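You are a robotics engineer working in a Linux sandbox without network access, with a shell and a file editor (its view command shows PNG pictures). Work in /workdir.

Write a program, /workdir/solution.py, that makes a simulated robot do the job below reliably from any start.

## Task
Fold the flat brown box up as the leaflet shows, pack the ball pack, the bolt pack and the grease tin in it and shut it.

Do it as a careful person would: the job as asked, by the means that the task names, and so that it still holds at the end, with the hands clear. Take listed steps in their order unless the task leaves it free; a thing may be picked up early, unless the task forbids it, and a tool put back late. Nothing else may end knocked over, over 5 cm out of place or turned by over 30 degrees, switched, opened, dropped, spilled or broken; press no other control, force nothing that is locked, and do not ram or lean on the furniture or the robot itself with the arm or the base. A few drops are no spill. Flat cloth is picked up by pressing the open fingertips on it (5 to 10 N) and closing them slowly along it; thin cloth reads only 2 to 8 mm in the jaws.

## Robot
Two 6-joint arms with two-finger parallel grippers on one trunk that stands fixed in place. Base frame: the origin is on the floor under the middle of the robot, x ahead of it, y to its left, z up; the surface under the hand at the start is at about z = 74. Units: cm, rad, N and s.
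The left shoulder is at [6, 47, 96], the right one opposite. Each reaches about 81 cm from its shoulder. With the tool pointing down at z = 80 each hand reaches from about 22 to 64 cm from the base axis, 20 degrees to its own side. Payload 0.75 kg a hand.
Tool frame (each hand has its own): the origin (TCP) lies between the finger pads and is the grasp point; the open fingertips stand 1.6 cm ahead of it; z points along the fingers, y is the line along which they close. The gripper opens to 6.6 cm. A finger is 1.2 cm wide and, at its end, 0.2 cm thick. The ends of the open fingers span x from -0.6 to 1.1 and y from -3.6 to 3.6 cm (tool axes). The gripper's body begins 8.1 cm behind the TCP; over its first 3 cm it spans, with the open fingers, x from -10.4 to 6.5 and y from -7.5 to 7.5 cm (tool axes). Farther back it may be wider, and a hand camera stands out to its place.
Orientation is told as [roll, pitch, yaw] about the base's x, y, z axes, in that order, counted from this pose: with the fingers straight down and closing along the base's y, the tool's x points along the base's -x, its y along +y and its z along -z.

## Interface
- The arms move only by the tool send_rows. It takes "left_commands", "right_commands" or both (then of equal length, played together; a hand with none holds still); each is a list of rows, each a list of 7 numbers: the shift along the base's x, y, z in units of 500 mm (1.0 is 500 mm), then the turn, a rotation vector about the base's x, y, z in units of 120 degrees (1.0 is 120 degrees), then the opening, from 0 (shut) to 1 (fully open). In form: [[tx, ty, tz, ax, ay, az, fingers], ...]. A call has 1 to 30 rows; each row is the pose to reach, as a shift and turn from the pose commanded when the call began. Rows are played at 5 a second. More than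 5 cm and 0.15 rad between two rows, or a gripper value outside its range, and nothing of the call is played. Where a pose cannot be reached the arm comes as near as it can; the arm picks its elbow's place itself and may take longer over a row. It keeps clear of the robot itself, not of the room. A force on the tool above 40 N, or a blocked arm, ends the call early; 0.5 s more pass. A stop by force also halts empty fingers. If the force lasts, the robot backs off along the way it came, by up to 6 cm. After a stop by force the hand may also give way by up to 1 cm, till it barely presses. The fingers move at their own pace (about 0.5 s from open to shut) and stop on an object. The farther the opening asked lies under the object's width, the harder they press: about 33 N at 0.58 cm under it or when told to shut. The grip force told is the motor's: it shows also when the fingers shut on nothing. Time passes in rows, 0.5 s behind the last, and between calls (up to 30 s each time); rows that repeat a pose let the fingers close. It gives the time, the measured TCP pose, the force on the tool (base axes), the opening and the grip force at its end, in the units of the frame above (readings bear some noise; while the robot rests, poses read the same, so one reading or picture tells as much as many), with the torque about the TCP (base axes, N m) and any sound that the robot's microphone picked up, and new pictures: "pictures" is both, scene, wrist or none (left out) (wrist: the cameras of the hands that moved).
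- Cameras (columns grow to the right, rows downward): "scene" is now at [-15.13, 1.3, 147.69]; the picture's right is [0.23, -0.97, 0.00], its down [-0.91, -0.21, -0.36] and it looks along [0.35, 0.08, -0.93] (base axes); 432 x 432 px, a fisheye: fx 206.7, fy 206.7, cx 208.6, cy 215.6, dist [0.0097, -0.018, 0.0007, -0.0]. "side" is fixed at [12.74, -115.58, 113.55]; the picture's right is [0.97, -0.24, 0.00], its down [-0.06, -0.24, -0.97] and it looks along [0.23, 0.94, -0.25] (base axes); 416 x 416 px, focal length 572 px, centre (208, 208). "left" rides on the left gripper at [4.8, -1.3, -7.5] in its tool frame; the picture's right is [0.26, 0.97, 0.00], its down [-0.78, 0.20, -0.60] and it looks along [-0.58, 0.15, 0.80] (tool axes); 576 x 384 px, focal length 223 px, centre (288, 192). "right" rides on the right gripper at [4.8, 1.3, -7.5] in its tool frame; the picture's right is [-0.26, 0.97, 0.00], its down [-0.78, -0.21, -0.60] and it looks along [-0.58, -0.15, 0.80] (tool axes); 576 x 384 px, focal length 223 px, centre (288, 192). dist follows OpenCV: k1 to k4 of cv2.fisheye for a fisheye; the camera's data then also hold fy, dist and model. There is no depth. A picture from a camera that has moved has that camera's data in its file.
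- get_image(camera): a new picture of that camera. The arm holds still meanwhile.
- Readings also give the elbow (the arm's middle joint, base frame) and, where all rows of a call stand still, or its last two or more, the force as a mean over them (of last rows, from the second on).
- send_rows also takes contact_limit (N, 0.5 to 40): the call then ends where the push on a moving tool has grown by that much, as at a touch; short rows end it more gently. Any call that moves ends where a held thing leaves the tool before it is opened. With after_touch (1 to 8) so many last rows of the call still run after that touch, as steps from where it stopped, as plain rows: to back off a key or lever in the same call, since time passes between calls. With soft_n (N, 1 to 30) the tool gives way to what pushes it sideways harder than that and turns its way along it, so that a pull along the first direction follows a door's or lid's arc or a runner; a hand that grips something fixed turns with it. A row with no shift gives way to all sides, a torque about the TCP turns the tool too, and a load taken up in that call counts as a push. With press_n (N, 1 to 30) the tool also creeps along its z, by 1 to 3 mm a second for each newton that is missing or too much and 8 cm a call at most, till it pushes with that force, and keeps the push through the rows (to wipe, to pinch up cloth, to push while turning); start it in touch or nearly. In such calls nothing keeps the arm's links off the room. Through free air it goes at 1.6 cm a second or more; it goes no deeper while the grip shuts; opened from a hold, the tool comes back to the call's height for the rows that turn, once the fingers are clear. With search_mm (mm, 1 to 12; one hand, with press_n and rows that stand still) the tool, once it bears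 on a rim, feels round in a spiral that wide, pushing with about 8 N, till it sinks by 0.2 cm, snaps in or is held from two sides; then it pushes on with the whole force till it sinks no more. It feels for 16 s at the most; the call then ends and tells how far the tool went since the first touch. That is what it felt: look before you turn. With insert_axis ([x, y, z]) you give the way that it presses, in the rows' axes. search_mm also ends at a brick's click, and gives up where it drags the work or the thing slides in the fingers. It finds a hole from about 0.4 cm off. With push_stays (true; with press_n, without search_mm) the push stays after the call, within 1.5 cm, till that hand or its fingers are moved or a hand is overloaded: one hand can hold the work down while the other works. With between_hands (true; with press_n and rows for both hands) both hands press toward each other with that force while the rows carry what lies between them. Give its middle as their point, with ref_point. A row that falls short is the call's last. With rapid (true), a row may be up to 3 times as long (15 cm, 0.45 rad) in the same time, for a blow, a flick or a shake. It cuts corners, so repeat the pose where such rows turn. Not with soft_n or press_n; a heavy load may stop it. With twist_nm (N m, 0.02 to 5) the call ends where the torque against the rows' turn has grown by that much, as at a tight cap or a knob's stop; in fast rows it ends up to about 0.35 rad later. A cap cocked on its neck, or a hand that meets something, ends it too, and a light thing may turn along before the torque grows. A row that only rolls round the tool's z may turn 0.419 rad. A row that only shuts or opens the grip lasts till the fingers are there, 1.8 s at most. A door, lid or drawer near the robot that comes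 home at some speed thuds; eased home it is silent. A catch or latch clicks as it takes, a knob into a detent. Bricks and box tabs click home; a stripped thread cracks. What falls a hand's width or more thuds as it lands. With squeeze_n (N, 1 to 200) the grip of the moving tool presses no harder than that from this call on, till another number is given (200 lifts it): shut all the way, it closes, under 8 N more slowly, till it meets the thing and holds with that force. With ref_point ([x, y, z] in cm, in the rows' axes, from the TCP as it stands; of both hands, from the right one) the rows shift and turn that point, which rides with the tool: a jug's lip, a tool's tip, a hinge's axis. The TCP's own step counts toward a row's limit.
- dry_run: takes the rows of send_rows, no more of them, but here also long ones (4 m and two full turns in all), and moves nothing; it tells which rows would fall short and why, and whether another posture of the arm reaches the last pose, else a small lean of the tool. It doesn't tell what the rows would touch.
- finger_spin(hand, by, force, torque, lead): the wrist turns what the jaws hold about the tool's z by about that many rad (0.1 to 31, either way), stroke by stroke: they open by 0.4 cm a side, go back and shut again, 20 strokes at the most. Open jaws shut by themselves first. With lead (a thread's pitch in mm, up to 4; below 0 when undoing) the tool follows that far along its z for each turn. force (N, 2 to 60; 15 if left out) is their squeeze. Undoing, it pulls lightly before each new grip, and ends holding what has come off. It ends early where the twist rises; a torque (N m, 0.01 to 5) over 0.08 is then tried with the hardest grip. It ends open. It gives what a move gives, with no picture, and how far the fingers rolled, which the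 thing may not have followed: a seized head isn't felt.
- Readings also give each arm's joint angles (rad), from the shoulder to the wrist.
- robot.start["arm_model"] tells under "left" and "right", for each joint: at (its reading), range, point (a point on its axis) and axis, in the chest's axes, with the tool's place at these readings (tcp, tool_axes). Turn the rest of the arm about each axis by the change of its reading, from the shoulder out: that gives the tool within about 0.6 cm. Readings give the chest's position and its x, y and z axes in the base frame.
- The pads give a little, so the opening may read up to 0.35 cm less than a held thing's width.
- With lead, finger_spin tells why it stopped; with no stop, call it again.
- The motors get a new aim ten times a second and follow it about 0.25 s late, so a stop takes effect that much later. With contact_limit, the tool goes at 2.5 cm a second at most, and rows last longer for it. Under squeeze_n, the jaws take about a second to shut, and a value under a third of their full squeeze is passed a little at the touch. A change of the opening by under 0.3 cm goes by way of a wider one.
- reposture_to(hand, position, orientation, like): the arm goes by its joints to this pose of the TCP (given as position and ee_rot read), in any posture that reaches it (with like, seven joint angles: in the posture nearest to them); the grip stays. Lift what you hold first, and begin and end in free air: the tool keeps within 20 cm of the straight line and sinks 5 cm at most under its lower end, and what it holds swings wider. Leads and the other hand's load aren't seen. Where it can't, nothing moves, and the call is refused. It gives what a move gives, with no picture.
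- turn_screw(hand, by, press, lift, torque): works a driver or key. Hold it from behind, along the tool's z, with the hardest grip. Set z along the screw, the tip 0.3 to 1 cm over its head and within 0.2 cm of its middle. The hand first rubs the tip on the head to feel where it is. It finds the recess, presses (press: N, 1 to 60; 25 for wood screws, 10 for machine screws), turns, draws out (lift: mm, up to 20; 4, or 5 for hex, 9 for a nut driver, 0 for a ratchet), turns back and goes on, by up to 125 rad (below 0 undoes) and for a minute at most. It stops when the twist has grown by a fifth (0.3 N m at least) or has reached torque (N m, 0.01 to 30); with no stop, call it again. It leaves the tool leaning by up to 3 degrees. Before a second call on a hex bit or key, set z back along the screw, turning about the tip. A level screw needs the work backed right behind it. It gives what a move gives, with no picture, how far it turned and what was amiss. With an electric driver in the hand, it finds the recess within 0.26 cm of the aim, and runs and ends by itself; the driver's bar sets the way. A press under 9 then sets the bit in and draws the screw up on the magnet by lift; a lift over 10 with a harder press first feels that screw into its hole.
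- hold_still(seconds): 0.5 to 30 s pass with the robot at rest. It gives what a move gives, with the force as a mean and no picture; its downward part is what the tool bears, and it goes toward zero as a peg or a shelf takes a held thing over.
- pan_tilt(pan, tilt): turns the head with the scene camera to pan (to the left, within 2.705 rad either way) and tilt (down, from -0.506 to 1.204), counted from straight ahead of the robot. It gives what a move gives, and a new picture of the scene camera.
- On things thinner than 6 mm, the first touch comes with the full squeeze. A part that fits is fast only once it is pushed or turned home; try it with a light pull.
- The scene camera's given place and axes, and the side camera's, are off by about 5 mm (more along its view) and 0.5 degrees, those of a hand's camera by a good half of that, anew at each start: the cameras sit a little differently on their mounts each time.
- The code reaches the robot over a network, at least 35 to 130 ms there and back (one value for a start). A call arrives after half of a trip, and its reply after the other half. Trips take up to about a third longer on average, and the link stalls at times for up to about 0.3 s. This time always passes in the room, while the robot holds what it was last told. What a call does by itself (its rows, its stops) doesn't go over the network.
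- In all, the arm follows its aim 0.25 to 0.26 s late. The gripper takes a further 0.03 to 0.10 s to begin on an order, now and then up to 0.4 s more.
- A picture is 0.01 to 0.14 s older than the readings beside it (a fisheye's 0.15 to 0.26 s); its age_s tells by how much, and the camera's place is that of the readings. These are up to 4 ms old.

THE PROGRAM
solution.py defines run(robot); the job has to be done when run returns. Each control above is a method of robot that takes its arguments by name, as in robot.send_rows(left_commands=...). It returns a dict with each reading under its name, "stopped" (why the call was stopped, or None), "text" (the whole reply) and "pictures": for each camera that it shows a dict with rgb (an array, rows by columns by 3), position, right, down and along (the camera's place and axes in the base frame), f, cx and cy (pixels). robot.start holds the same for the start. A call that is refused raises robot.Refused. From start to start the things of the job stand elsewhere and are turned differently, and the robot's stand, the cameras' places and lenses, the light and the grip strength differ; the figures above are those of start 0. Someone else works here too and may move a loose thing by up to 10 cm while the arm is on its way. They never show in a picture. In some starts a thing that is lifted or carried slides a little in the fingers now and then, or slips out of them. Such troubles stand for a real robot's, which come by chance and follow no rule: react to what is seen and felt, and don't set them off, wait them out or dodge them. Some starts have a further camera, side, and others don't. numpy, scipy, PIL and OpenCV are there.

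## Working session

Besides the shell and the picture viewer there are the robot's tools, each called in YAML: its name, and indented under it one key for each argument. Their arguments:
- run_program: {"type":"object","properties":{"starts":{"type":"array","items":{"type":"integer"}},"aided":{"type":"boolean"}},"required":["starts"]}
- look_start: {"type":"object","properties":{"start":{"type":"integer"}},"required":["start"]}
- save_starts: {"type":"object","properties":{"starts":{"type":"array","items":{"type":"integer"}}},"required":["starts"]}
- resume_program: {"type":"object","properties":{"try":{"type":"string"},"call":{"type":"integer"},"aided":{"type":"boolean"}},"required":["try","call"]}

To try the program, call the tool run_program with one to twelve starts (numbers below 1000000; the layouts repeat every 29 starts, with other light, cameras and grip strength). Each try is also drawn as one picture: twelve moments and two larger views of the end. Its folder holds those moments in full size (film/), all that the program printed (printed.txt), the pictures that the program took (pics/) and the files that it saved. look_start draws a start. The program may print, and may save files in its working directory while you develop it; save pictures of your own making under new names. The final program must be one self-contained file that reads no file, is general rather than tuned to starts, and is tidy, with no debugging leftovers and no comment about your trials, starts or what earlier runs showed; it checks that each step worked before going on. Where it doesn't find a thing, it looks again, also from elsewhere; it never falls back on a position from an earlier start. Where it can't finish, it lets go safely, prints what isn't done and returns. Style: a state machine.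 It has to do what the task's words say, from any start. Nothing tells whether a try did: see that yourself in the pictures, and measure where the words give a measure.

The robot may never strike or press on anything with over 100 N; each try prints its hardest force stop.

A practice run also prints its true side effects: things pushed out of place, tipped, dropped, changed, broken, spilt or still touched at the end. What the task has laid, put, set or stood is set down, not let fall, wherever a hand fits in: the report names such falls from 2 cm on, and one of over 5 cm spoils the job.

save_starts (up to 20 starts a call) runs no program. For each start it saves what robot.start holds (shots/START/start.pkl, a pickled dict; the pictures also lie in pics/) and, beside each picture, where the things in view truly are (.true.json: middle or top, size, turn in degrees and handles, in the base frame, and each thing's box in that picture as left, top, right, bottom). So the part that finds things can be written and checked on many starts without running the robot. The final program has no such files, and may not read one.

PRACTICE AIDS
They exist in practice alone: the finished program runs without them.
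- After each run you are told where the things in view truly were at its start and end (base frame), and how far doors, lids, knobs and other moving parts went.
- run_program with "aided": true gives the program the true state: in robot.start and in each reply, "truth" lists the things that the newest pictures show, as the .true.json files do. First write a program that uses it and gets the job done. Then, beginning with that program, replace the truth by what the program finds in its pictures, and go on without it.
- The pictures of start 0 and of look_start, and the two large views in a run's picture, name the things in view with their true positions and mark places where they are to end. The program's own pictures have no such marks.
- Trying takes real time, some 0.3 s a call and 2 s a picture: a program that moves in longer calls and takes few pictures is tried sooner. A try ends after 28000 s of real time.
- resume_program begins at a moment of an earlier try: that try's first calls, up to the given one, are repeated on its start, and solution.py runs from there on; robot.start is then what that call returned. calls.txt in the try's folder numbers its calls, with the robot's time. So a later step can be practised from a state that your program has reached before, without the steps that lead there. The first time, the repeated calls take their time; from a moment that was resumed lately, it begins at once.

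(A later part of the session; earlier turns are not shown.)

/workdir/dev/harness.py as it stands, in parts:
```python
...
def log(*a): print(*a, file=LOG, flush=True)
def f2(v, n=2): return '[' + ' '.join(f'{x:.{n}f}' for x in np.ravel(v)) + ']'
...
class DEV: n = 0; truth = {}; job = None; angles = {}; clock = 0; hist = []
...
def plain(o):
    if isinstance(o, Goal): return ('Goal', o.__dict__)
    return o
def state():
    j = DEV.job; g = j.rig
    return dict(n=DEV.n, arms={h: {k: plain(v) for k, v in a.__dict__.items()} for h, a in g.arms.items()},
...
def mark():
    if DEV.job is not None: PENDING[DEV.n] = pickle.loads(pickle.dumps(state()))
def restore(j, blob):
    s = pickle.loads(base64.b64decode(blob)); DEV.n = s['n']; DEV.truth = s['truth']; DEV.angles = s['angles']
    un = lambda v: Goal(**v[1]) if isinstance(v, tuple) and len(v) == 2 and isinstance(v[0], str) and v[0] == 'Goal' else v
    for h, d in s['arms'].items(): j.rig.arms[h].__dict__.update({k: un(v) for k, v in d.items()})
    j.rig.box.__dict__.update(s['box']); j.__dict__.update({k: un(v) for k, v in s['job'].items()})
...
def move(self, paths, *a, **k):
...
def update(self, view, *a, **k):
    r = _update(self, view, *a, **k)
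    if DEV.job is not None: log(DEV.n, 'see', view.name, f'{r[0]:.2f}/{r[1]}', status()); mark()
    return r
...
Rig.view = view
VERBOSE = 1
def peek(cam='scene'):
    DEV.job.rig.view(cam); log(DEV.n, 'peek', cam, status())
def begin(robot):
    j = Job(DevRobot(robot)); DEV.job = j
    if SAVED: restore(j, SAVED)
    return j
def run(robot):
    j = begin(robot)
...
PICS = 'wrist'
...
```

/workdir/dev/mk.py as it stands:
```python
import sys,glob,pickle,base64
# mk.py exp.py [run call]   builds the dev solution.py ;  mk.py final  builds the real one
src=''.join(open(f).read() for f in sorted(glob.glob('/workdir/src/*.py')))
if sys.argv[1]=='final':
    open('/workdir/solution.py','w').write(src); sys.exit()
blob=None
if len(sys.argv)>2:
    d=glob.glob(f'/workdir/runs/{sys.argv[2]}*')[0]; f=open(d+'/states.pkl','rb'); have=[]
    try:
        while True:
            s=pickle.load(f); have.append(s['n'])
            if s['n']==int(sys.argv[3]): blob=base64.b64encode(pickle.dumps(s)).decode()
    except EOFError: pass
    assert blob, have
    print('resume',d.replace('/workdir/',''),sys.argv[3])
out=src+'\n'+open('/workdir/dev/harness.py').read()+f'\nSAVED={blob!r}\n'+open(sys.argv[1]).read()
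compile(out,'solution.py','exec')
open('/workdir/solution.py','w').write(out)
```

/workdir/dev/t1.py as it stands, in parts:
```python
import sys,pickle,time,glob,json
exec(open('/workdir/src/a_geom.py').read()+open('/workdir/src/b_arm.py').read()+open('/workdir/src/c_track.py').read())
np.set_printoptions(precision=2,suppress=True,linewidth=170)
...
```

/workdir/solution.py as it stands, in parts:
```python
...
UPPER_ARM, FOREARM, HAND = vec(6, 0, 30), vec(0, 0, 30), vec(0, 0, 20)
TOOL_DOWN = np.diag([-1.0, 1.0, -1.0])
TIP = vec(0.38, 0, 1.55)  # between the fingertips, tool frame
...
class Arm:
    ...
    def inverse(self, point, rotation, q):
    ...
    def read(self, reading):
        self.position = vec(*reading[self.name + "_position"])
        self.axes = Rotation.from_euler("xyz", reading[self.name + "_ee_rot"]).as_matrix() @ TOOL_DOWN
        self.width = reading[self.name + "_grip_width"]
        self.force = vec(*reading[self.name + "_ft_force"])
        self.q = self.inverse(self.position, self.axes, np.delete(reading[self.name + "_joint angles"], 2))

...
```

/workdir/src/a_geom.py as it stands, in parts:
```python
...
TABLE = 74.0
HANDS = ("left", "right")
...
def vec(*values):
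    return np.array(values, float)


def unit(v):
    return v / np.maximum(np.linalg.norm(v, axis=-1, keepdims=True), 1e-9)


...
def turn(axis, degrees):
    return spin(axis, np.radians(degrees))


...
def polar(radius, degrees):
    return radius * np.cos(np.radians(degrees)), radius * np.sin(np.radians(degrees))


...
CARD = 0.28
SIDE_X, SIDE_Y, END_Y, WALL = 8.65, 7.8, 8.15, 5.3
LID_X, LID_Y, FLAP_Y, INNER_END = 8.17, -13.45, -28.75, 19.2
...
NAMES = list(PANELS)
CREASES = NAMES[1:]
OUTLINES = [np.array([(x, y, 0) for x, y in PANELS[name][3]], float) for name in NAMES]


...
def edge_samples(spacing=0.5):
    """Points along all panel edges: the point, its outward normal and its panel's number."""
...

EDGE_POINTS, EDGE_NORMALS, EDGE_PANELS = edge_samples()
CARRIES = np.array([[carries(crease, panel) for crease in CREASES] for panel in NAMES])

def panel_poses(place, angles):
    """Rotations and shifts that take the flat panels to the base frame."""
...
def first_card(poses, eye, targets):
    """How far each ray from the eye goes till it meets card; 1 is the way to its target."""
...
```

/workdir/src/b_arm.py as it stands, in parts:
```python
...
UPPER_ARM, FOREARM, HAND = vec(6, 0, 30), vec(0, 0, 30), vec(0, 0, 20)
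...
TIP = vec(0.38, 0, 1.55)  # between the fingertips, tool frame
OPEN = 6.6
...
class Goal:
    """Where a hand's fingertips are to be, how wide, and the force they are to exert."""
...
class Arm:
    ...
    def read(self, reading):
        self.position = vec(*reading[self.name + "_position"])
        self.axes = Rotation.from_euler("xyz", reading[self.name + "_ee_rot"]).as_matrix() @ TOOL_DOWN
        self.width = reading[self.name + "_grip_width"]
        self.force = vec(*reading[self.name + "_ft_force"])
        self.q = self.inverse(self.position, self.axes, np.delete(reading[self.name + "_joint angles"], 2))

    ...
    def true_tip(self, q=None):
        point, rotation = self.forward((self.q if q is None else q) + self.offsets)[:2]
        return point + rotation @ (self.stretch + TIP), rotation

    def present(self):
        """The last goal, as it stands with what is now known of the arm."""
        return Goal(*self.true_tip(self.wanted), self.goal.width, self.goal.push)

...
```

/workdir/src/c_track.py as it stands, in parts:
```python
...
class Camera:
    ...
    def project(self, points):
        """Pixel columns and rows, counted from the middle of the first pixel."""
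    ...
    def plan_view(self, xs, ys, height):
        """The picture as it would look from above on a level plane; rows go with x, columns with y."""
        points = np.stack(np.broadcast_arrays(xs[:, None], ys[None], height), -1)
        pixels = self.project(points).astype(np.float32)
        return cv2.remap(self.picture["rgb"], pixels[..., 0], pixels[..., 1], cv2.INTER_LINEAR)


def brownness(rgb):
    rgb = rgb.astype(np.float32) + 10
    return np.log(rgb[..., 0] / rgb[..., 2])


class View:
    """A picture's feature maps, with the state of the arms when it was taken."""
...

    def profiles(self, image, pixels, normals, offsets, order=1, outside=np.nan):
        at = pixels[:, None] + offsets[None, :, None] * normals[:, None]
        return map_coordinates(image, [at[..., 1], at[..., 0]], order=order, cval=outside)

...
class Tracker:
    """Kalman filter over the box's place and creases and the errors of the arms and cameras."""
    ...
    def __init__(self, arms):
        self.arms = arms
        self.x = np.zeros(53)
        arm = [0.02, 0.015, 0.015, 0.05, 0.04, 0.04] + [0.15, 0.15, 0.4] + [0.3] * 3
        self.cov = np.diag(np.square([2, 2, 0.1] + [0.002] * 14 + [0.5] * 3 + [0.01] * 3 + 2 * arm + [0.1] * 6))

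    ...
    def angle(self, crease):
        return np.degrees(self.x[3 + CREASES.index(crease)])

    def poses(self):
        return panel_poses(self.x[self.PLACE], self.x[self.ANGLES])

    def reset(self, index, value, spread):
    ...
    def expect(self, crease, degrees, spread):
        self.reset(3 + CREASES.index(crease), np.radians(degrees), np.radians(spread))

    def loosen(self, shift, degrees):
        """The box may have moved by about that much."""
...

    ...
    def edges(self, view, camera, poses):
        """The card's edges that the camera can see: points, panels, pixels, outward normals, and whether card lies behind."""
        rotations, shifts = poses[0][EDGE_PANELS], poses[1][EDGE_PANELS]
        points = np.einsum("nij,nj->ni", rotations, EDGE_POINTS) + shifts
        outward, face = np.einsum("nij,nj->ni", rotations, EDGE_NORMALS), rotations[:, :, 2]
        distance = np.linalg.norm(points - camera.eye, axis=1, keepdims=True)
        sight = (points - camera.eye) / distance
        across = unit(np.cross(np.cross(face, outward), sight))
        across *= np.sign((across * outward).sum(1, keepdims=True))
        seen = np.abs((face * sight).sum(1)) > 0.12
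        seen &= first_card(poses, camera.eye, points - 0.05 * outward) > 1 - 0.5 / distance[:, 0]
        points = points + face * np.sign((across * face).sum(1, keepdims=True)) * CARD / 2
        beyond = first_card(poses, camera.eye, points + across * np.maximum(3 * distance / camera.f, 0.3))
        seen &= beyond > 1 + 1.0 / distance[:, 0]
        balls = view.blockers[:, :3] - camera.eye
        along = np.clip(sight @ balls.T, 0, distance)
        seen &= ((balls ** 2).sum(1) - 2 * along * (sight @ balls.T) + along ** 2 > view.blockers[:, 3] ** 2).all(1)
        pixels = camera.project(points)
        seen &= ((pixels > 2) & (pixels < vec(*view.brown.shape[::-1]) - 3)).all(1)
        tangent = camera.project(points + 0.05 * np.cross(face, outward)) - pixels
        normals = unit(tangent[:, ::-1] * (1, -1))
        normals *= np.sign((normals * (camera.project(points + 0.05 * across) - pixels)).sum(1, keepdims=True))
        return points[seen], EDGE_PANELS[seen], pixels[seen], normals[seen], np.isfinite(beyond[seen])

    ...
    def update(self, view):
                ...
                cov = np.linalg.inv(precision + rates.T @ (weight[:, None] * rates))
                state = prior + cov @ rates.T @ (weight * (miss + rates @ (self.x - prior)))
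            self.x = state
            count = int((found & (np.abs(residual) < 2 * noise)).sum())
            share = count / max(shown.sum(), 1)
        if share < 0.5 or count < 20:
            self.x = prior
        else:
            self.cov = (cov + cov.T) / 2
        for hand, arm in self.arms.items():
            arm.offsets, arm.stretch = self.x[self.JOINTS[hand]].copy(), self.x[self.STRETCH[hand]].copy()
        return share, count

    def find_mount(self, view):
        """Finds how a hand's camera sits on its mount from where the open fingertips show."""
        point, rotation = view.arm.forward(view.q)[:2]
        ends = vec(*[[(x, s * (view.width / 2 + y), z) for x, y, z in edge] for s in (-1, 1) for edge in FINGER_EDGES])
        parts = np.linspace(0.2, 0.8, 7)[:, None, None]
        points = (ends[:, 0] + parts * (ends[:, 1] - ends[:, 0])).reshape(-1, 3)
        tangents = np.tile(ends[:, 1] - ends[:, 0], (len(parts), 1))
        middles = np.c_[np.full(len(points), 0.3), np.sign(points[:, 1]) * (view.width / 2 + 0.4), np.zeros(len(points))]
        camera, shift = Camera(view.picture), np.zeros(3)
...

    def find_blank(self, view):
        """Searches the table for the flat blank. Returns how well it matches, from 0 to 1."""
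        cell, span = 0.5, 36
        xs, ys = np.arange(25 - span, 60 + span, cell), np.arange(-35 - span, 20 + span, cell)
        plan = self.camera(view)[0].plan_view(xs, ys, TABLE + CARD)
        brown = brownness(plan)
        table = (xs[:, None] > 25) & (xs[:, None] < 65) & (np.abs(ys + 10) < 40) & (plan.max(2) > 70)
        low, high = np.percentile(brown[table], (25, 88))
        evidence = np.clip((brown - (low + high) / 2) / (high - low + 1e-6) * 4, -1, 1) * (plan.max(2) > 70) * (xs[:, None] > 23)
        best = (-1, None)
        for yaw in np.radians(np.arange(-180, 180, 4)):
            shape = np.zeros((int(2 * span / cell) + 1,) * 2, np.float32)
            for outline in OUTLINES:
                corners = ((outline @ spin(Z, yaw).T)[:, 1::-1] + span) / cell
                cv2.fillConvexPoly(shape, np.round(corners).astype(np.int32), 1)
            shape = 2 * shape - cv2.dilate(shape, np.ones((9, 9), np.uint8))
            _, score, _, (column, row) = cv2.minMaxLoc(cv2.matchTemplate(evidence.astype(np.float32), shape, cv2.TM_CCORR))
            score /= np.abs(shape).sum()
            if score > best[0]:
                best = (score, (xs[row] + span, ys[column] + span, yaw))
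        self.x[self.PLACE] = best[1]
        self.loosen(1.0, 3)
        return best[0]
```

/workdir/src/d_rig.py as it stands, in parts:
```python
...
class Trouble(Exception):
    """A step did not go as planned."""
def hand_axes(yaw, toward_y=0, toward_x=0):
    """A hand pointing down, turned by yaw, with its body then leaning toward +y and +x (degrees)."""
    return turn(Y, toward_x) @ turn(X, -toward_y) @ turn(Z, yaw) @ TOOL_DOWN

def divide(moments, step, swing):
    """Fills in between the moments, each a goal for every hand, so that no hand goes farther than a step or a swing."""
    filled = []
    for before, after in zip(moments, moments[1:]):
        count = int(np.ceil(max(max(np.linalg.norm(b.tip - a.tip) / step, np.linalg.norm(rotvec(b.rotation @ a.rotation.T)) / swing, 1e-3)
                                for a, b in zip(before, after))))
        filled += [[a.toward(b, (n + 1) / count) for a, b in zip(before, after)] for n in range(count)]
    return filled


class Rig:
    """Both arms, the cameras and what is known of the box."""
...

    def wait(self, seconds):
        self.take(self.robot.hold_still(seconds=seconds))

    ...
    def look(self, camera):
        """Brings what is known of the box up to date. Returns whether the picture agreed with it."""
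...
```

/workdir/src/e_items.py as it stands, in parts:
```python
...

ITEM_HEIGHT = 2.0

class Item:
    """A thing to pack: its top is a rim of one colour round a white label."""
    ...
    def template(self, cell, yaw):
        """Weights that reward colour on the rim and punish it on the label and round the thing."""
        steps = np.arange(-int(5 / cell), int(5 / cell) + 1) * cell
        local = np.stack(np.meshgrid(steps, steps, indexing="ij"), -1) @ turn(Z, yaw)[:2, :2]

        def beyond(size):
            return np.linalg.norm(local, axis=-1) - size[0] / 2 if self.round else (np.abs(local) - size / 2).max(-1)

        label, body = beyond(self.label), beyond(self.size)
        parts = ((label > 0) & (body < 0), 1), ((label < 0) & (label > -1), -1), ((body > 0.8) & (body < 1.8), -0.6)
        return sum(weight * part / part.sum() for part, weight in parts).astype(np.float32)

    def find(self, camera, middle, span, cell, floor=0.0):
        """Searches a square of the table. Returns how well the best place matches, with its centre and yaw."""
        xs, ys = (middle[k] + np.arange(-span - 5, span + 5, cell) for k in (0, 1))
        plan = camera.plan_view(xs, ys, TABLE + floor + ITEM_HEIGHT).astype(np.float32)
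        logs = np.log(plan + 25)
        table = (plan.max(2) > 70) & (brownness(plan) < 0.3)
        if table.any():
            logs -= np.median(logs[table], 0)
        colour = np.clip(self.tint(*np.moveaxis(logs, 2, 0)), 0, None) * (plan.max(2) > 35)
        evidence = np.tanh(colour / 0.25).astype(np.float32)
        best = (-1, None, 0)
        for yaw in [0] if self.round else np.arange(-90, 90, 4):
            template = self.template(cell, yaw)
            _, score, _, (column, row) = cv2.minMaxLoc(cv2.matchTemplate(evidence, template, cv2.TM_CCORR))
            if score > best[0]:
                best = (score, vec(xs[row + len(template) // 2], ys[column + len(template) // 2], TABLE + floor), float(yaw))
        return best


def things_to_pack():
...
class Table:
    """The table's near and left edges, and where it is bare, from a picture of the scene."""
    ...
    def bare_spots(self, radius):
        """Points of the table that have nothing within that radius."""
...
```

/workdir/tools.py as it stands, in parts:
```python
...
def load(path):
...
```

```bash
cd /workdir; python3 - <<'E'
s=open('src/c_track.py').read()
# ray blocking as a View method
s=s.replace('''    def profiles(self, image,''','''    def shows(self, camera, points):
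        """Which points lie in the picture with no arm before them."""
        distance = np.linalg.norm(points - camera.eye, axis=1, keepdims=True)
        balls = self.blockers[:, :3] - camera.eye
        ahead = (points - camera.eye) / distance @ balls.T
        along = np.clip(ahead, 0, distance)
        clear = ((balls ** 2).sum(1) - 2 * along * ahead + along ** 2 > self.blockers[:, 3] ** 2).all(1)
        pixels = camera.project(points)
        return clear & ((pixels > 2) & (pixels < vec(*self.brown.shape[::-1]) - 3)).all(1)

    def profiles(self, image,''')
a=s.index("        balls = view.blockers[:, :3] - camera.eye"); b=s.index("        tangent = camera.project")
s=s[:a]+"        seen &= view.shows(camera, points)\n        pixels = camera.project(points)\n"+s[b:]
s=s.replace('''    def poses(self):
        return panel_poses(self.x[self.PLACE], self.x[self.ANGLES])
''','''    def poses(self, supposed=()):
        """The panels' poses, with some creases supposed to stand at other angles."""
        angles = [np.radians(supposed[name]) if name in supposed else angle for name, angle in zip(CREASES, self.x[self.ANGLES])]
        return panel_poses(self.x[self.PLACE], angles)
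''')
s=s.replace('''            self.cov = (cov + cov.T) / 2
''','''            self.cov = (cov + cov.T) / 2
            self.half_brown[view.name] = np.median(view.profiles(view.brown, pixels + miss[:, None] * normals, normals, np.zeros(1))[found])
''')
s=s.replace('''        self.x = np.zeros(53)
''','''        self.x = np.zeros(53)
        self.half_brown = {}  # for each camera, the shade between card and table
''')
s=s.replace('''    def find_mount(self, view):''','''    def favours(self, view, first, second):
        """Of the places where two sets of crease angles would look different, the share that looks like the first."""
        camera, guesses = self.camera(view)[0], [self.poses(first), self.poses(second)]
        panels = FACE_PANELS[CARRIES[FACE_PANELS][:, [CREASES.index(name) for name in {**first, **second}]].any(1)]
        points = np.vstack([np.einsum("nij,nj->ni", rotations[panels], FACE_POINTS[np.isin(FACE_PANELS, panels)]) + shifts[panels]
                            for rotations, shifts in guesses])
        points = points[view.shows(camera, points)]
        columns, rows = np.round(camera.project(points)).astype(int).T
        card = [np.isfinite(first_card(poses, camera.eye, points)) for poses in guesses]
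        telling = (card[0] != card[1]) & (view.covered[rows, columns] == 0)
        agrees = (view.brown[rows, columns] > self.half_brown[view.name]) == card[0]
        return (agrees[telling].sum() + 3) / (telling.sum() + 6)

    def find_mount(self, view):''')
a=s.index("    def find_blank(self, view):")
s=s[:a]+'''    def search(self, view, turns):
        """Searches the table for the box's shape, turned by these angles. Returns how well it matches, from 0 to 1."""
        cell, span = 0.5, 36
        camera = self.camera(view)[0]
        xs, ys = np.arange(25 - span, 60 + span, cell), np.arange(-35 - span, 20 + span, cell)
        plan = camera.plan_view(xs, ys, TABLE + CARD)
        brown = brownness(plan)
        table = (xs[:, None] > 25) & (xs[:, None] < 65) & (np.abs(ys + 10) < 40) & (plan.max(2) > 70)
        low, high = np.percentile(brown[table], (25, 94))
        evidence = np.clip((brown - (low + high) / 2) / (high - low + 1e-6) * 4, -1, 1) * (plan.max(2) > 70) * (xs[:, None] > 23)
        best = (-1, None)
        for yaw in self.x[2] + np.radians(turns):
            shape = np.zeros((int(2 * span / cell) + 1,) * 2, np.float32)
            for rotation, shift, outline in zip(*panel_poses((*self.x[:2], yaw), self.x[self.ANGLES]), OUTLINES):
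                rays = outline @ rotation.T + shift - camera.eye
                shadow = camera.eye + rays * (TABLE + CARD / 2 - camera.eye[2]) / rays[:, 2:]
                cv2.fillConvexPoly(shape, np.round(((shadow - self.origin)[:, 1::-1] + span) / cell).astype(np.int32), 1)
            shape = 2 * shape - cv2.dilate(shape, np.ones((9, 9), np.uint8))
            _, score, _, (column, row) = cv2.minMaxLoc(cv2.matchTemplate(evidence.astype(np.float32), shape, cv2.TM_CCORR))
            score /= np.abs(shape).sum()
            if score > best[0]:
                best = (score, (xs[row] + span, ys[column] + span, yaw))
        self.x[self.PLACE] = best[1]
        self.loosen(1.0, 3)
        return best[0]


'''
open('src/c_track.py','w').write(s)
s=open('src/a_geom.py').read()
s=s.replace('''EDGE_POINTS, EDGE_NORMALS, EDGE_PANELS = edge_samples()
''','''def face_samples(spacing=0.6):
    """Points spread over all panels: the point and its panel's number."""
    found = [(vec(x, y, 0), number) for number, outline in enumerate(OUTLINES)
             for x in np.arange(*np.sort(outline[:, 0])[[0, -1]], spacing) for y in np.arange(*np.sort(outline[:, 1])[[0, -1]], spacing)
             if cv2.pointPolygonTest(outline[:, :2].astype(np.float32), (float(x), float(y)), True) > 0.4]
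    return [np.array(column) for column in zip(*found)]


EDGE_POINTS, EDGE_NORMALS, EDGE_PANELS = edge_samples()
FACE_POINTS, FACE_PANELS = face_samples()
''')
open('src/a_geom.py','w').write(s)
s=open('src/e_items.py').read()
s=s.replace("((body > 0.8) & (body < 1.8), -0.6)","((body > 1.0) & (body < 2.0), -0.9)")
s=s.replace('''    def find(self, camera, middle, span, cell, floor=0.0):
        """Searches a square of the table. Returns how well the best place matches, with its centre and yaw."""
''','''    def find(self, camera, middle, span, floor=0.0):
        """Searches a square of the table, or of the box's floor. Returns whether the thing shows there."""
        cell = 0.15 if span > 10 else 0.1
''').replace('''        best = (-1, None, 0)
        for yaw in [0] if self.round else np.arange(-90, 90, 4):''','''        best = enough = 0.19
        for yaw in [0] if self.round else np.arange(-90, 90, 4):''').replace('''            if score > best[0]:
                best = (score, vec(xs[row + len(template) // 2], ys[column + len(template) // 2], TABLE + floor), float(yaw))
        return best
''','''            if score > best:
                best, self.yaw = score, float(yaw)
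                self.centre = vec(xs[row + len(template) // 2], ys[column + len(template) // 2], TABLE + floor)
        return best > enough
''')
open('src/e_items.py','w').write(s)
E
cat > src/f_job.py <<'E'
# ---------------------------------------------------------------- the job

def finger(point, rotation, outward, width=OPEN):
    """Where the middle of the tips has to be so that the finger on the outward side has its lowest corner at this point."""
    across = rotation[:, 1] * np.sign(rotation[:, 1] @ outward)
    return point - across * width / 2 + Z * 0.52 * abs(rotation[2, 0])


def other(hand):
    return HANDS[hand == "left"]


def require(condition, otherwise):
    if not condition:
        raise Trouble(otherwise)


class Hinge:
    """A panel that lies flat, the place on its crease where a hand works, and how that hand is held."""

    def __init__(self, rig, hand, point, out, width, rotation):
        self.rig, self.hand, self.point, self.out, self.width, self.rotation = rig, hand, vec(*point, 0), out, width, rotation

    def at(self, reach, height, inward=0, down=0):
        """The outer finger, so far out from the crease and so high, pushing inward and down."""
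        tip = finger(self.point + reach * self.out + height * Z, self.rotation, self.out)
        return self.rig.at(tip, self.rotation, OPEN, -inward * self.out - down * Z)

    def arc(self, degrees, radius, squeeze=0, lift=0, drop=0):
        """The outer finger on the panel at that angle, pushing toward the crease and round it."""
        (reach, height), (cos, sin) = polar(radius, degrees), polar(1, degrees)
        return self.at(reach, height - drop, squeeze * cos + lift * sin, squeeze * sin - lift * cos)


class Job:
    def __init__(self, robot):
        self.robot, self.rig = robot, Rig(robot)
        self.box, self.arms = self.rig.box, self.rig.arms
        self.items, self.table = things_to_pack(), None

    # -------------------------------------------------------- finding things

    def park(self, *hands):
        self.rig.move({hand: [Goal(vec(36, 34 * self.arms[hand].side - 4, 96), hand_axes(-45 * self.arms[hand].side), OPEN)]
                       for hand in hands}, rest=1, free=True)

    def survey(self):
        rig = self.rig
        self.park(*HANDS)
        view = View("scene", self.robot.pan_tilt(pan=-0.1, tilt=1.0)["pictures"]["scene"], self.arms)
        require(self.box.search(view, np.arange(-180, 180, 4)) > 0.4, "the flat box doesn't show")
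        self.box.update(view)
        self.table = Table(self.box.camera(view)[0])
        for n, (left, right) in enumerate((((0, 12, 16), (0, -16, 16)), ((-3, 9, 8), (5, -12, 8)))):
            rig.move({"left": [rig.at(left, hand_axes(-90 * n, 25 * n))], "right": [rig.at(right, hand_axes(-90 * n, -15 * n))]}, rest=1, free=True)
            for hand in HANDS:
                view = rig.view(hand)
                if n == 0:
                    self.box.find_mount(view)
                self.box.update(view)

    def find_items(self, items):
        """Looks over the table from one place after another till all of them have shown."""
        missing = list(items)
        for x, y, yaw in ((42, 28, -90), (42, 15, -90), (30, 22, 0), (44, 22, 0), (36, 36, -90), (50, 30, -45), (36, 5, -45)):
            self.rig.move({"left": [Goal(vec(x, y, TABLE + 21), hand_axes(yaw, 15 * (y < 10)), 0)]}, rest=1, free=True)
            camera = self.box.camera(self.rig.view("left"))[0]
            missing = [item for item in missing if not item.find(camera, (45, 20), 27)]
            if not missing:
                return
        raise Trouble(f"the {missing[0].name} doesn't show")

    # -------------------------------------------------------- moving the things to pack

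    def grip_for(self, item):
        """The left hand's yaw and lean for a thing, and whether it then grips the long way."""
        options = []
        for yaw in np.arange(-90, 1, 15) if item.round else (item.yaw + 125 + vec(0, 90)) % 180 - 125:
            lengthwise = not item.round and abs((yaw - item.yaw + 45) % 180 - 45) > 45
            for lean in range(0, 40, 5):
                reach = self.arms["left"].reach(item.centre, item_axes(yaw, lean))
                options.append((20 * max(reach - 57.5, 0) + lean + 30 * lengthwise + abs(yaw + 90) / 50, yaw, lean, lengthwise))
        return min(options)[1:]

    def pick(self, item):
        """Grips a thing where it is seen from close above. Returns the hand's yaw and lean, and whether it grips the long way."""
        rig, arm = self.rig, self.arms["left"]
        for _ in range(5):
            aimed, (yaw, lean, lengthwise) = item.centre, self.grip_for(item)
            rotation = item_axes(yaw, lean)
            rig.move({"left": [Goal(aimed + height * Z, rotation, OPEN) for height in (9, 4.5)]}, rest=1, free=True)
            if not item.find(self.box.camera(rig.view("left"))[0], aimed, 6):
                self.find_items([item])
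                continue
            twist = 0 if item.round else (item.yaw - yaw + 90 * lengthwise + 90) % 180 - 90
            if np.linalg.norm(item.centre - aimed) > 1 or abs(twist) > 12:
                continue
            rotation = item_axes(yaw + twist, lean)
            rig.move({"left": [Goal(item.centre + height * Z, rotation, OPEN) for height in (2.8, GRIP_HEIGHT)]}, step=1.2, rest=1)
            if arm.true_tip()[0][2] < TABLE + 1.4:
                rig.grip("left", 0)
                if abs(arm.width - item.size[int(not lengthwise)] + 0.15) < 0.5:
                    return yaw + twist, lean, lengthwise
                rig.grip("left", OPEN)
            rig.rise("left", 5)
        raise Trouble(f"the {item.name} couldn't be gripped")

    def carry(self, item, place, rotation, height):
        """Takes what the left hand grips to that place, at that height, and sets it down."""
        rig, arm = self.rig, self.arms["left"]
        start, held = arm.present(), arm.width
        over = vec(*place[:2], TABLE + GRIP_HEIGHT + height)
        rig.move({"left": [Goal(vec(*start.tip[:2], over[2]), start.rotation, 0), Goal(over, rotation, 0)]}, step=2, rest=1, free=True)
        require(abs(arm.width - held) < 1, f"the {item.name} slipped")
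        rig.move({"left": [Goal(place + (GRIP_HEIGHT + above) * Z, rotation, 0, -down * Z) for above, down in ((1, 0), (0, 0), (0, 3))]}, step=1, rest=1)
        rig.grip("left", min(held + 1.4, OPEN))
        rig.rise("left", height + 2)
        item.centre = place

    def set_aside(self, item, free_from):
        """Moves a thing to the nearest bare spot that lies to the left of that line."""
        yaw, lean, lengthwise = self.pick(item)
        spots = self.table.bare_spots(4.2)
        gaps = np.min([np.linalg.norm(spots - near.centre, axis=1) for near in self.items if near is not item], 0)
        cost = np.linalg.norm(spots - item.centre, axis=1) + 20 * (np.maximum(free_from - spots[:, 1], 0) + np.maximum(8.5 - gaps, 0)
                                                                  + np.maximum(spots[:, 0] - 54, 0))
        self.carry(item, spots[cost.argmin()], item_axes(0 if lengthwise else -90, lean), 3.5)
        item.yaw = 90.0

    def make_room(self):
        for _ in range(4):
            self.find_items(self.items)
            in_way = [item for item in self.items if item.centre[1] < INNER_END + 6 and item.centre[0] < self.work_place()[0] + 19]
            if not in_way:
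                return
            for item in sorted(in_way, key=lambda item: -item.centre[1]):
                self.set_aside(item, INNER_END + 7.5)
        raise Trouble("the things to pack are still in the way")

    # -------------------------------------------------------- holding and sliding the card

    def work_place(self):
        return vec(max(37.5, self.table.near + 7.5), 0, TABLE)

    def bearing(self, hand, down, sideways=(0, 0, 0)):
        """The hand stays where it is and pushes so."""
        goal = self.arms[hand].present()
        return Goal(goal.tip, goal.rotation, goal.width, self.box.axes @ sideways - down * Z)

    def pin(self, spots, force):
        """Pins the card to the table with both open fingertips of each hand; a spot is x, y and the hand's lean."""
        def over(heights, parts):
            return {hand: [self.rig.at((x, y, CARD + 0.52 * abs(np.sin(np.radians(lean))) + height), hand_axes(-90, lean), OPEN, -part * force * Z)
                           for height, part in zip(heights, parts)] for hand, (x, y, lean) in spots.items()}

        self.rig.move(over((8.5, 1.5), (0, 0)), rest=1, free=True)
        self.box.loosen(0.3, 1)
        for hand in spots:
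            self.rig.look(hand)
        self.rig.move(over((0.7, 0, 0, 0), (0, 0, 0.4, 1)), step=0.8)

    def slide(self, spots, place):
        """Slides the card under the fingertips till it lies square at that place."""
        rig = self.rig
        for _ in range(4):
            offset, yaw = place - self.box.origin, np.degrees(self.box.x[2])
            if np.linalg.norm(offset) < 1.2 and (abs(yaw) < 3 or len(spots) == 1):
                return
            self.pin(spots, 8)
            origin, starts, paths = self.box.origin, {hand: self.arms[hand].present() for hand in spots}, {}
            for hand, start in starts.items():
                turns = [turn(Z, -part * yaw * (len(spots) > 1)) for part in (0, 0.25, 0.5, 0.75, 1)]
                tips = [origin + k / 4 * offset + rotation @ (start.tip - origin) for k, rotation in enumerate(turns)]
                drag = start.push + 2.5 * unit(tips[-1] - tips[0])
                paths[hand] = [Goal(tip, rotation @ start.rotation, OPEN, drag) for tip, rotation in zip(tips, turns)]
            rig.move(paths, step=1.2, rest=1)
            self.box.x[Tracker.PLACE] = *place[:2], np.radians(yaw * (len(spots) == 1))
            self.box.loosen(1.2, 4)
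            rig.rise(*spots, 8)
            require(sum(rig.look(camera) for camera in (*spots, "scene")) > 1, "the box was lost from sight")
        raise Trouble("the box doesn't slide into place")

    def square_up(self):
        self.slide({"left": (0, 10, 25), "right": (0, -20, -10)}, self.work_place())

    # -------------------------------------------------------- folding

    def pry(self, hinge, squeeze, lifts):
        """Sets a fingertip on the table beside a panel, presses it against the edge and lifts along these goals."""
        rig, hand, holder, edge = self.rig, hinge.hand, other(hinge.hand), hinge.width
        rig.move({hand: [hinge.at(edge + 0.8, 3), hinge.at(edge + 0.6, 1.2)]}, step=1.5, rest=1, free=True)
        self.box.loosen(0.3, 1)
        rig.look(hand)
        path = [hinge.at(edge + 0.55, 0.3), hinge.at(edge + 0.55, 0, 0, 2), hinge.at(edge + 0.55, 0, 0, 5), hinge.at(edge + 0.5, 0, 4, 4),
                hinge.at(edge, 0, 5, 4), hinge.at(edge, 0, squeeze + 2, 5), hinge.at(edge, 0, squeeze, 0)]
        plain, braced = self.bearing(holder, 22), self.bearing(holder, 22, 0.5 * squeeze * hinge.out)
        rig.move({hand: path + lifts, holder: [plain] * 5 + [braced]}, step=0.6, pictures=PICS)

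    def fold_over(self, crease, hinge, peak, seconds, stiffness=1.0):
        """Folds a flat panel over to the peak angle, so that it springs back to about upright."""
        rig, hand, holder, edge = self.rig, hinge.hand, other(hinge.hand), hinge.width
        rig.move({hand: [hinge.at(edge + 0.8, 8)]})
        self.pry(hinge, 12, [hinge.arc(degrees, edge, 12, stiffness * (2 + degrees / 7)) for degrees in (4, 10, 18, 27, 35)])
        rig.move({hand: [hinge.arc(33, edge, 4, 2), hinge.at(edge + 0.8, 3.5)], holder: [self.bearing(holder, 22)]}, step=0.8)
        self.box.expect(crease, 9, 4)
        self.pry(hinge, 7, [hinge.arc(degrees, edge, squeeze, stiffness * (2 + degrees / 20), 0.7)
                            for degrees, squeeze in ((14, 7), (28, 7), (43, 5), (58, 2))])
        radius, angles = edge - 1.2, np.linspace(90, peak, 4)
        rig.move({hand: [hinge.arc(degrees, radius, 0, stiffness * degrees / 22, -CARD) for degrees in angles], holder: [self.bearing(holder, 22)]},
                 step=1.2, rest=1, pictures=PICS)
        rig.wait(seconds)
        rig.move({hand: [hinge.arc(degrees, radius, drop=-CARD) for degrees in angles[-2::-1]] + [hinge.at(2, radius), hinge.at(4, 9)]},
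                 step=1.5, rest=1, free=True)
        view = rig.view(hand)
        share = self.box.favours(view, {crease: 80}, {crease: 12})
        log("favours", share)
        self.box.expect(crease, *((80, 6) if share > 0.65 else (12, 8)))
        self.box.loosen(0.3, 1)
        self.box.update(view)
        require(share > 0.65, f"the {crease} isn't up")

    def raise_side(self, s):
        self.pin({"left": (-2.5 * s, -0.3, 33)}, 22)
        self.fold_over(END_NAMES[s] + " side", Hinge(self.rig, "right", (s * SIDE_X, -5), s * X, WALL, hand_axes(-90, -16 - 4 * s, 7 * s)), 134, 10)
        self.rig.rise("left", 8)

    def fold_ear(self, hand, s):
        """Pinches an ear from above and turns it well past square about its crease."""
        rig, end = self.rig, self.arms[hand].side
        side, ear = END_NAMES[s] + " side", END_NAMES[s] + (" front ear" if end > 0 else " back ear")

        def on_ear(wall, fold, width, height=3.4):
            tilt, swing = turn(Y, s * (90 - wall)), turn(Z, s * end * fold)
            return rig.at(vec(s * SIDE_X, end * SIDE_Y, CARD / 2) + tilt @ swing @ vec(0, end * 3.6, height),
                          tilt @ swing @ hand_axes(-90 * s * end), width)

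        rig.move({hand: [on_ear(self.box.angle(side), self.box.angle(ear), 4, height) for height in (9, 6.5)]}, rest=1, free=True)
        self.box.loosen(0.3, 1)
        rig.look(hand)
        wall, fold = self.box.angle(side), self.box.angle(ear)
        rig.move({hand: [on_ear(wall, fold, 4)]}, step=1.2, rest=1, free=True)
        rig.grip(hand, 0)
        rig.move({hand: [on_ear(wall + part * (86 - wall), fold + part * (145 - fold), 0) for part in np.linspace(0.1, 1, 10)]}, rest=1, pictures=PICS)
        rig.wait(3)
        rig.move({hand: [on_ear(86 + part * (wall - 86), 145 - 65 * part, 0) for part in np.linspace(0.2, 1, 5)]})
        rig.grip(hand, 2.5)
        rig.move({hand: [on_ear(wall, 80, 2.5, 9)]}, rest=1, free=True, pictures=PICS)
        self.box.expect(ear, 78, 6)
E
python3 - <<'E'
s=open('/workdir/src/d_rig.py').read()
s=s.replace('''def divide(moments''','''def item_axes(yaw, lean):
    """A hand pointing down and turned by yaw, leaning about the line of its jaws toward its camera."""
    return turn(Z, yaw) @ hand_axes(0, 0, -lean)


def divide(moments''')
s=s.replace('''    def wait(self, seconds):''','''    def grip(self, hand, width):
        goal = self.arms[hand].present()
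        self.move({hand: [Goal(goal.tip, goal.rotation, width, goal.push)]}, rest=2)

    def rise(self, *hands_and_height):
        """The hands stop pushing and go straight up."""
        *hands, height = hands_and_height
        starts = {hand: self.arms[hand].present() for hand in hands}
        self.move({hand: [Goal(start.tip + up * Z, start.rotation, start.width) for up in (0, 0.7, height)] for hand, start in starts.items()},
                  rest=1, free=True)

    def wait(self, seconds):''')
open('/workdir/src/d_rig.py','w').write(s)
s=open('/workdir/src/b_arm.py').read()
s=s.replace('''    def present(self):''','''    def reach(self, tip, rotation):
        """How far the wrist would be from the shoulder."""
        return np.linalg.norm(tip - rotation @ (TIP + HAND) - vec(6, 47 * self.side, 96))

    def present(self):''')
open('/workdir/src/b_arm.py','w').write(s)
s=open('/workdir/src/e_items.py').read()
s=s.replace("ITEM_HEIGHT = 2.0","ITEM_HEIGHT, GRIP_HEIGHT = 2.0, 0.6")
open('/workdir/src/e_items.py','w').write(s)
s=open('/workdir/src/a_geom.py').read()
s=s.replace('CREASES = NAMES[1:]\n','CREASES = NAMES[1:]\nEND_NAMES = {1: "far", -1: "near"}\n')
open('/workdir/src/a_geom.py','w').write(s)
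s=open('/workdir/src/c_track.py').read()
s=s.replace("        self.x = np.zeros(53)\n","        self.x = np.zeros(53)\n        self.x[0] = 40\n")
open('/workdir/src/c_track.py','w').write(s)
# harness: save items and table
s=open('/workdir/dev/harness.py').read()
s=s.replace('''    if isinstance(o, Goal): return ('Goal', o.__dict__)
''','''    if isinstance(o, Goal): return ('Goal', o.__dict__)
    if isinstance(o, Table): return ('Table', {k: (v.astype(np.float16) if k == 'room' else v) for k, v in o.__dict__.items()})
    if isinstance(o, list) and o and isinstance(o[0], Item): return ('Items', [{k: v for k, v in i.__dict__.items() if k != 'tint'} for i in o])
''')
s=s.replace('''    un = lambda v: Goal(**v[1]) if isinstance(v, tuple) and len(v) == 2 and isinstance(v[0], str) and v[0] == 'Goal' else v
''','''    def un(v):
        if not (isinstance(v, tuple) and len(v) == 2 and isinstance(v[0], str)): return v
        if v[0] == 'Goal': return Goal(**v[1])
        if v[0] == 'Table': t = Table.__new__(Table); t.__dict__.update(v[1]); return t
        if v[0] == 'Items':
            out = things_to_pack()
            for i, d in zip(out, v[1]): i.__dict__.update({k: w for k, w in d.items() if k != 'berth'})
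            return out
        return v
''')
s=s.replace("VERBOSE = 1\n","""VERBOSE = 1
_find = Item.find
def find(self, *a, **k):
    r = _find(self, *a, **k); t = DEV.truth.get(self.name)
    if r: log(DEV.n, 'item', self.name, f2(self.centre[:2], 1), self.yaw, *((f2(t['centre'], 1), (t['yaw'] + 90) % 180 - 90) if t else ())); mark()
    return r
Item.find = find
""")
open('/workdir/dev/harness.py','w').write(s)
E
cat > dev/e12.py <<'E'
def experiment(j):
    g=j.rig
    j.survey(); log('table',j.table.near,j.table.left); log('== room'); j.make_room(); log('== square'); j.square_up()
    for s in (1,-1):
        log('== side',s); j.raise_side(s)
    log('== ears')
    j.pin({'left':(0,16,25)},12)
    for s in (1,-1): j.fold_ear('right',s)
    g.rise('left',8)
    j.pin({'right':(0,-16,-10)},12)
    for s in (1,-1): j.fold_ear('left',s)
    g.look('left'); g.look('scene')
E
python3 dev/mk.py dev/e12.py; cat dev/fake.py
```

```text
# runs solution.py against a do-nothing robot, to catch slips in the code before a real try
import pickle,sys,os,numpy as np,tempfile
S=pickle.load(open('/workdir/shots/10/start.pkl','rb'))
class R:
    class Refused(Exception): pass
    start=S
    def __getattr__(s,n):
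        def f(**k):
            for h in ('left','right'):
                rows=k.get(h+'_commands')
                if rows:
                    a=np.vstack([np.zeros(7),rows]); assert len(rows)<=30 and np.linalg.norm(np.diff(a[:,:3],axis=0),axis=1).max()<0.1
            r=dict(S); r['text']=''; r['stopped']=None; return r
        return f
src=open('/workdir/solution.py').read(); os.chdir(tempfile.mkdtemp()); g={'__name__':'solution'}; exec(compile(src,'solution.py','exec'),g)
g['Arm'].learn=lambda s:None
g['run'](R()); t=open('log.txt').read(); i=t.find('Traceback'); print(t[i:] if i>=0 else 'fake run ok: '+t.strip().split('\n')[-1][:60])
```

```bash
cd /workdir; cat > dev/fake.py <<'E'
# runs solution.py against an ideal kinematic robot (no vision, no checks): code slips, reach, joint limits, clearances
import pickle,sys,os,numpy as np,tempfile,json,glob
from scipy.spatial import cKDTree
from scipy.spatial.transform import Rotation
N=sys.argv[1] if len(sys.argv)>1 else '2'
S=pickle.load(open(f'/workdir/shots/{N}/start.pkl','rb'))
T={x['name']:x for x in json.load(open(glob.glob(f'/workdir/shots/{N}/pics/*scene.true.json')[0]))['things']}
src=open('/workdir/solution.py').read(); os.chdir(tempfile.mkdtemp()); g={'__name__':'solution'}; exec(compile(src,'solution.py','exec'),g)
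vec,matrix,TIP=g['vec'],g['matrix'],g['TIP']
def grid(x,y,h,d=0.9):
    G=np.meshgrid(*[np.linspace(a,b,max(2,int((b-a)/d)+1)) for a,b in (x,y,h)]); return np.stack([G[0].ravel(),G[1].ravel(),1.55-G[2].ravel()],1)
BODY=np.vstack([grid((-2.5,2.5),(-7.6,7.6),(8.7,11.2)),grid((4,6.2),(-2.5,2.5),(8.6,10.8)),grid((-11.5,-3),(-2.3,2.3),(11.5,15.5)),grid((-3,3),(-3,3),(11,24))])
def cloud(w):
    P=[BODY]
    for h in np.arange(0,8.7,0.8):
        t=min(h/6.2,1)
        for s in (-1,1): P.append(grid((-0.15-2.7*t,0.9+1.95*t),sorted((s*(w/2+0.4*t),s*(w/2+0.2+2.5*t))),(h,h)))
    return np.vstack(P)
LO=np.array([-3.05,-1.81,0.25,-3.05,-1.83,-3.05]); HI=np.array([3.05,1.22,3.1,3.05,2.2,3.05])
class R:
    class Refused(Exception): pass
    start=S; t=0
    def __init__(s): s.A={h:g['Arm'](h,S) for h in g['HANDS']}; s.P={h:[a.position,a.axes,a.q,6.6] for h,a in s.A.items()}; s.first=True
    def __getattr__(s,n):
        def f(**k):
            if s.first:
                s.first=False
                for h,a in g['DEV'].job.arms.items(): s.P[h]=[a.command.tip,a.command.rotation,a.q,a.width]
            O={h:list(p) for h,p in s.P.items()}; warn={}; rows=[k.get(h+'_commands') for h in O]; cnt=max(len(r or []) for r in rows)
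            s.t+=cnt*0.2+0.6+k.get('seconds',0)
            for i in range(cnt):
                for h,r in zip(O,rows):
                    if not r: continue
                    a=np.vstack([np.zeros(7),r]); assert len(r)<=30 and np.linalg.norm(np.diff(a[:,:3],axis=0),axis=1).max()<0.1
                    p=O[h][0]+50*np.array(r[i][:3]); Rm=matrix(np.radians(120)*np.array(r[i][3:6]))@O[h][1]; q=s.A[h].inverse(p,Rm,s.P[h][2]); s.P[h]=[p,Rm,q,r[i][6]*6.6]
                    reach=np.linalg.norm(p-20*Rm[:,2]-vec(6,47*s.A[h].side,96))
                    if reach>58.5: warn[h+' reach']=max(warn.get(h+' reach',0),round(reach,1))
                    if (q<LO+0.1).any() or (q>HI-0.1).any(): warn[h+' joints']=np.round(np.degrees(q))
                    if abs(q[4])<0.4: warn[h+' q5']=min(warn.get(h+' q5',99),round(abs(np.degrees(q[4]))))
                if i%2==0 or i==cnt-1:
                    C={h:p[0]+cloud(p[3])@p[1].T for h,p in s.P.items()}
                    gap=cKDTree(C['left']).query(C['right'])[0].min()
                    if gap<2.5: warn['gap']=min(warn.get('gap',9),round(gap,1))
                    for h,P in C.items():
                        pl=np.min(np.hypot(np.maximum(P[:,0]-18,0),np.maximum(P[:,2]-83.3,0))); low=P[:len(BODY),2].min()-74
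                        if pl<1.5: warn[h+' plate']=min(warn.get(h+' plate',9),round(pl,1))
                        if low<2.8: warn[h+' low']=min(warn.get(h+' low',9),round(low,1))
            if warn: g['log']('WARN',g['DEV'].n+1,warn)
            r=dict(S); r['text']=''; r['stopped']=None; r['clock']=s.t
            for h,(p,Rm,q,w) in s.P.items():
                r[h+'_position']=p; r[h+'_ee_rot']=Rotation.from_matrix(Rm@g['TOOL_DOWN']).as_euler('xyz'); r[h+'_joint angles']=np.insert(q,2,0)
                r[h+'_grip_width']=w if w>0.1 else HELD[0]
            return r
        return f
HELD=[0.28]; g['Arm'].learn=lambda s:None; g['require']=lambda c,o:None
g['Tracker'].update=lambda s,v:(1,100); g['Tracker'].favours=lambda s,*a:1; g['Tracker'].find_mount=lambda s,v:True
_s=g['Tracker'].search
def search(s,v,t): return _s(s,v,t) if len(t)>60 else 1
g['Tracker'].search=search
def find(s,*a,**k):
    if s.centre is None: s.centre=vec(*T[s.name]['centre'][:2],74); s.yaw=T[s.name]['yaw']
    HELD[0]=s.size[int(not g['DEV'].job.grip_for(s)[2])]; return True
g['Item'].find=find
g['run'](R()); t=open('log.txt').read(); i=t.find('Traceback')
print(t if len(sys.argv)>2 else '\n'.join(l for l in t.split('\n') if l.startswith(('WARN','==','END'))))
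if i>=0: print(t[i:])
E
python3 dev/fake.py 2
```

```text
== room
WARN 11 {'left plate': np.float64(0.4)}
WARN 13 {'left plate': np.float64(0.0)}
WARN 14 {'left plate': np.float64(0.6)}
WARN 15 {'left plate': np.float64(1.5)}
WARN 16 {'left plate': np.float64(0.2)}
WARN 17 {'left plate': np.float64(0.0)}
WARN 18 {'left plate': np.float64(0.0)}
== square
WARN 25 {'left q5': 22}
WARN 26 {'left q5': 21}
== side 1
WARN 30 {'left plate': np.float64(0.0), 'left q5': 20}
WARN 32 {'left q5': 19, 'left plate': np.float64(0.0), 'left low': np.float64(2.6)}
WARN 33 {'left plate': np.float64(0.0), 'left low': np.float64(2.6)}
WARN 34 {'left plate': np.float64(0.0), 'left low': np.float64(2.6)}
WARN 36 {'left q5': 19, 'left plate': np.float64(0.0), 'left low': np.float64(2.6)}
WARN 37 {'left q5': 20, 'left plate': np.float64(0.0), 'left low': np.float64(2.6)}
WARN 38 {'left plate': np.float64(0.0), 'left low': np.float64(2.6)}
WARN 40 {'left q5': 19, 'left plate': np.float64(0.0), 'left low': np.float64(2.6)}
WARN 41 {'left q5': 19, 'left plate': np.float64(0.0), 'left low': np.float64(2.6)}
WARN 43 {'left plate': np.float64(0.0), 'left low': np.float64(2.6)}
WARN 45 {'left q5': 19, 'left plate': np.float64(0.2)}
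== side -1
WARN 48 {'left low': np.float64(2.4)}
WARN 49 {'left low': np.float64(2.4)}
WARN 50 {'left low': np.float64(2.4)}
WARN 52 {'left low': np.float64(2.1), 'right q5': 22}
WARN 53 {'left low': np.float64(2.4)}
WARN 54 {'left low': np.float64(2.4)}
WARN 56 {'left low': np.float64(2.2), 'right q5': 22}
WARN 57 {'left low': np.float64(2.3)}
WARN 59 {'left low': np.float64(2.4)}
== ears
WARN 62 {'left q5': 21}
WARN 64 {'left q5': 20}
WARN 85 {'left q5': 20}
WARN 99 {'left plate': np.float64(0.0)}
WARN 101 {'left plate': np.float64(0.0)}
WARN 102 {'left plate': np.float64(0.0)}
WARN 103 {'left plate': np.float64(0.0)}
WARN 104 {'left plate': np.float64(0.3)}
WARN 106 {'left plate': np.float64(0.8)}
WARN 107 {'left plate': np.float64(0.1)}
END 110 t=222 est[37.5 0.0] 0.0 FS=80 NS=80 FFE=78 NFE=78 FBE=78 NBE=78
```

```bash
cd /workdir; python3 - <<'E'
s=open('dev/fake.py').read()
s=s.replace("""s.P={h:[a.position,a.axes,a.q,6.6] for h,a in s.A.items()}; s.first=True""","""s.P={h:[a.command.tip,a.command.rotation,a.q,6.6] for h,a in s.A.items()}; s.saved()
    def saved(s):
        if g['SAVED']:
            import base64
            for h,d in pickle.loads(base64.b64decode(g['SAVED']))['arms'].items(): s.P[h]=[d['command'][1]['tip'],d['command'][1]['rotation'],d['q'],6.6]""")
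a=s.index("            if s.first:"); b=s.index("            O={h")
s=s[:a]+s[b:]
s=s.replace("g['log']('WARN',g['DEV'].n+1,warn)","g['log']('WARN',g['DEV'].n+1,*[f'{k}={v}' for k,v in warn.items()])")
open('dev/fake.py','w').write(s)
E
python3 dev/fake.py 2
```

```text
== room
== square
== side 1
WARN 32 left low=2.7
WARN 33 left low=2.7
WARN 34 left low=2.7
WARN 36 left low=2.7 gap=0.4
WARN 37 left low=2.7
WARN 38 left low=2.7
WARN 40 left low=2.7 gap=1.9
WARN 41 gap=0.6 left low=2.7
WARN 43 gap=1.5 left low=2.7
== side -1
WARN 46 gap=1.0
WARN 48 gap=0.7 left low=2.5
WARN 49 gap=0.9 left low=2.5
WARN 50 left low=2.5 right plate=0.0
WARN 52 left low=2.0 right plate=0.0 gap=0.5
WARN 53 left low=2.5 right plate=1.5
WARN 54 left low=2.5 right plate=0.0
WARN 56 left low=2.2 right plate=0.0 gap=0.3
WARN 57 gap=0.3 left low=2.3
WARN 59 gap=0.5 left low=2.5
== ears
WARN 65 right reach=58.6
WARN 89 left reach=58.6
END 110 t=222 est[37.5 0.0] 0.0 FS=80 NS=80 FFE=78 NFE=78 FBE=78 NBE=78
```

```bash
cd /workdir; python3 - <<'E'
s=open('dev/fake.py').read()
s=s.replace("HELD=[0.28];","g['Arm'].give=lambda s,q,p:(np.zeros(6),np.zeros(6))\nHELD=[0.28];")
s=s.replace("def __init__(s): s.A=","def __init__(s):\n        s.A=")
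s=s.replace("g['run'](R())","""_aim=g['Arm'].aim
def aim(s,goal): s.lag=np.zeros(6); return _aim(s,goal)
g['Arm'].aim=aim
g['run'](R())""")
open('dev/fake.py','w').write(s)
E
python3 dev/fake.py 2
```

```text
== room
== square
== side 1
WARN 41 gap=1.7
WARN 43 gap=2.5
== side -1
WARN 46 gap=1.3
WARN 48 gap=1.0
WARN 49 gap=0.4
WARN 50 right plate=0.0
WARN 52 right plate=0.0
WARN 53 right plate=1.3
WARN 54 right plate=0.0
WARN 56 right plate=0.0
WARN 57 gap=1.3
WARN 59 gap=1.3
== ears
WARN 65 right reach=58.6
WARN 89 left reach=58.6
END 110 t=222 est[37.5 0.0] 0.0 FS=80 NS=80 FFE=78 NFE=78 FBE=78 NBE=78
```

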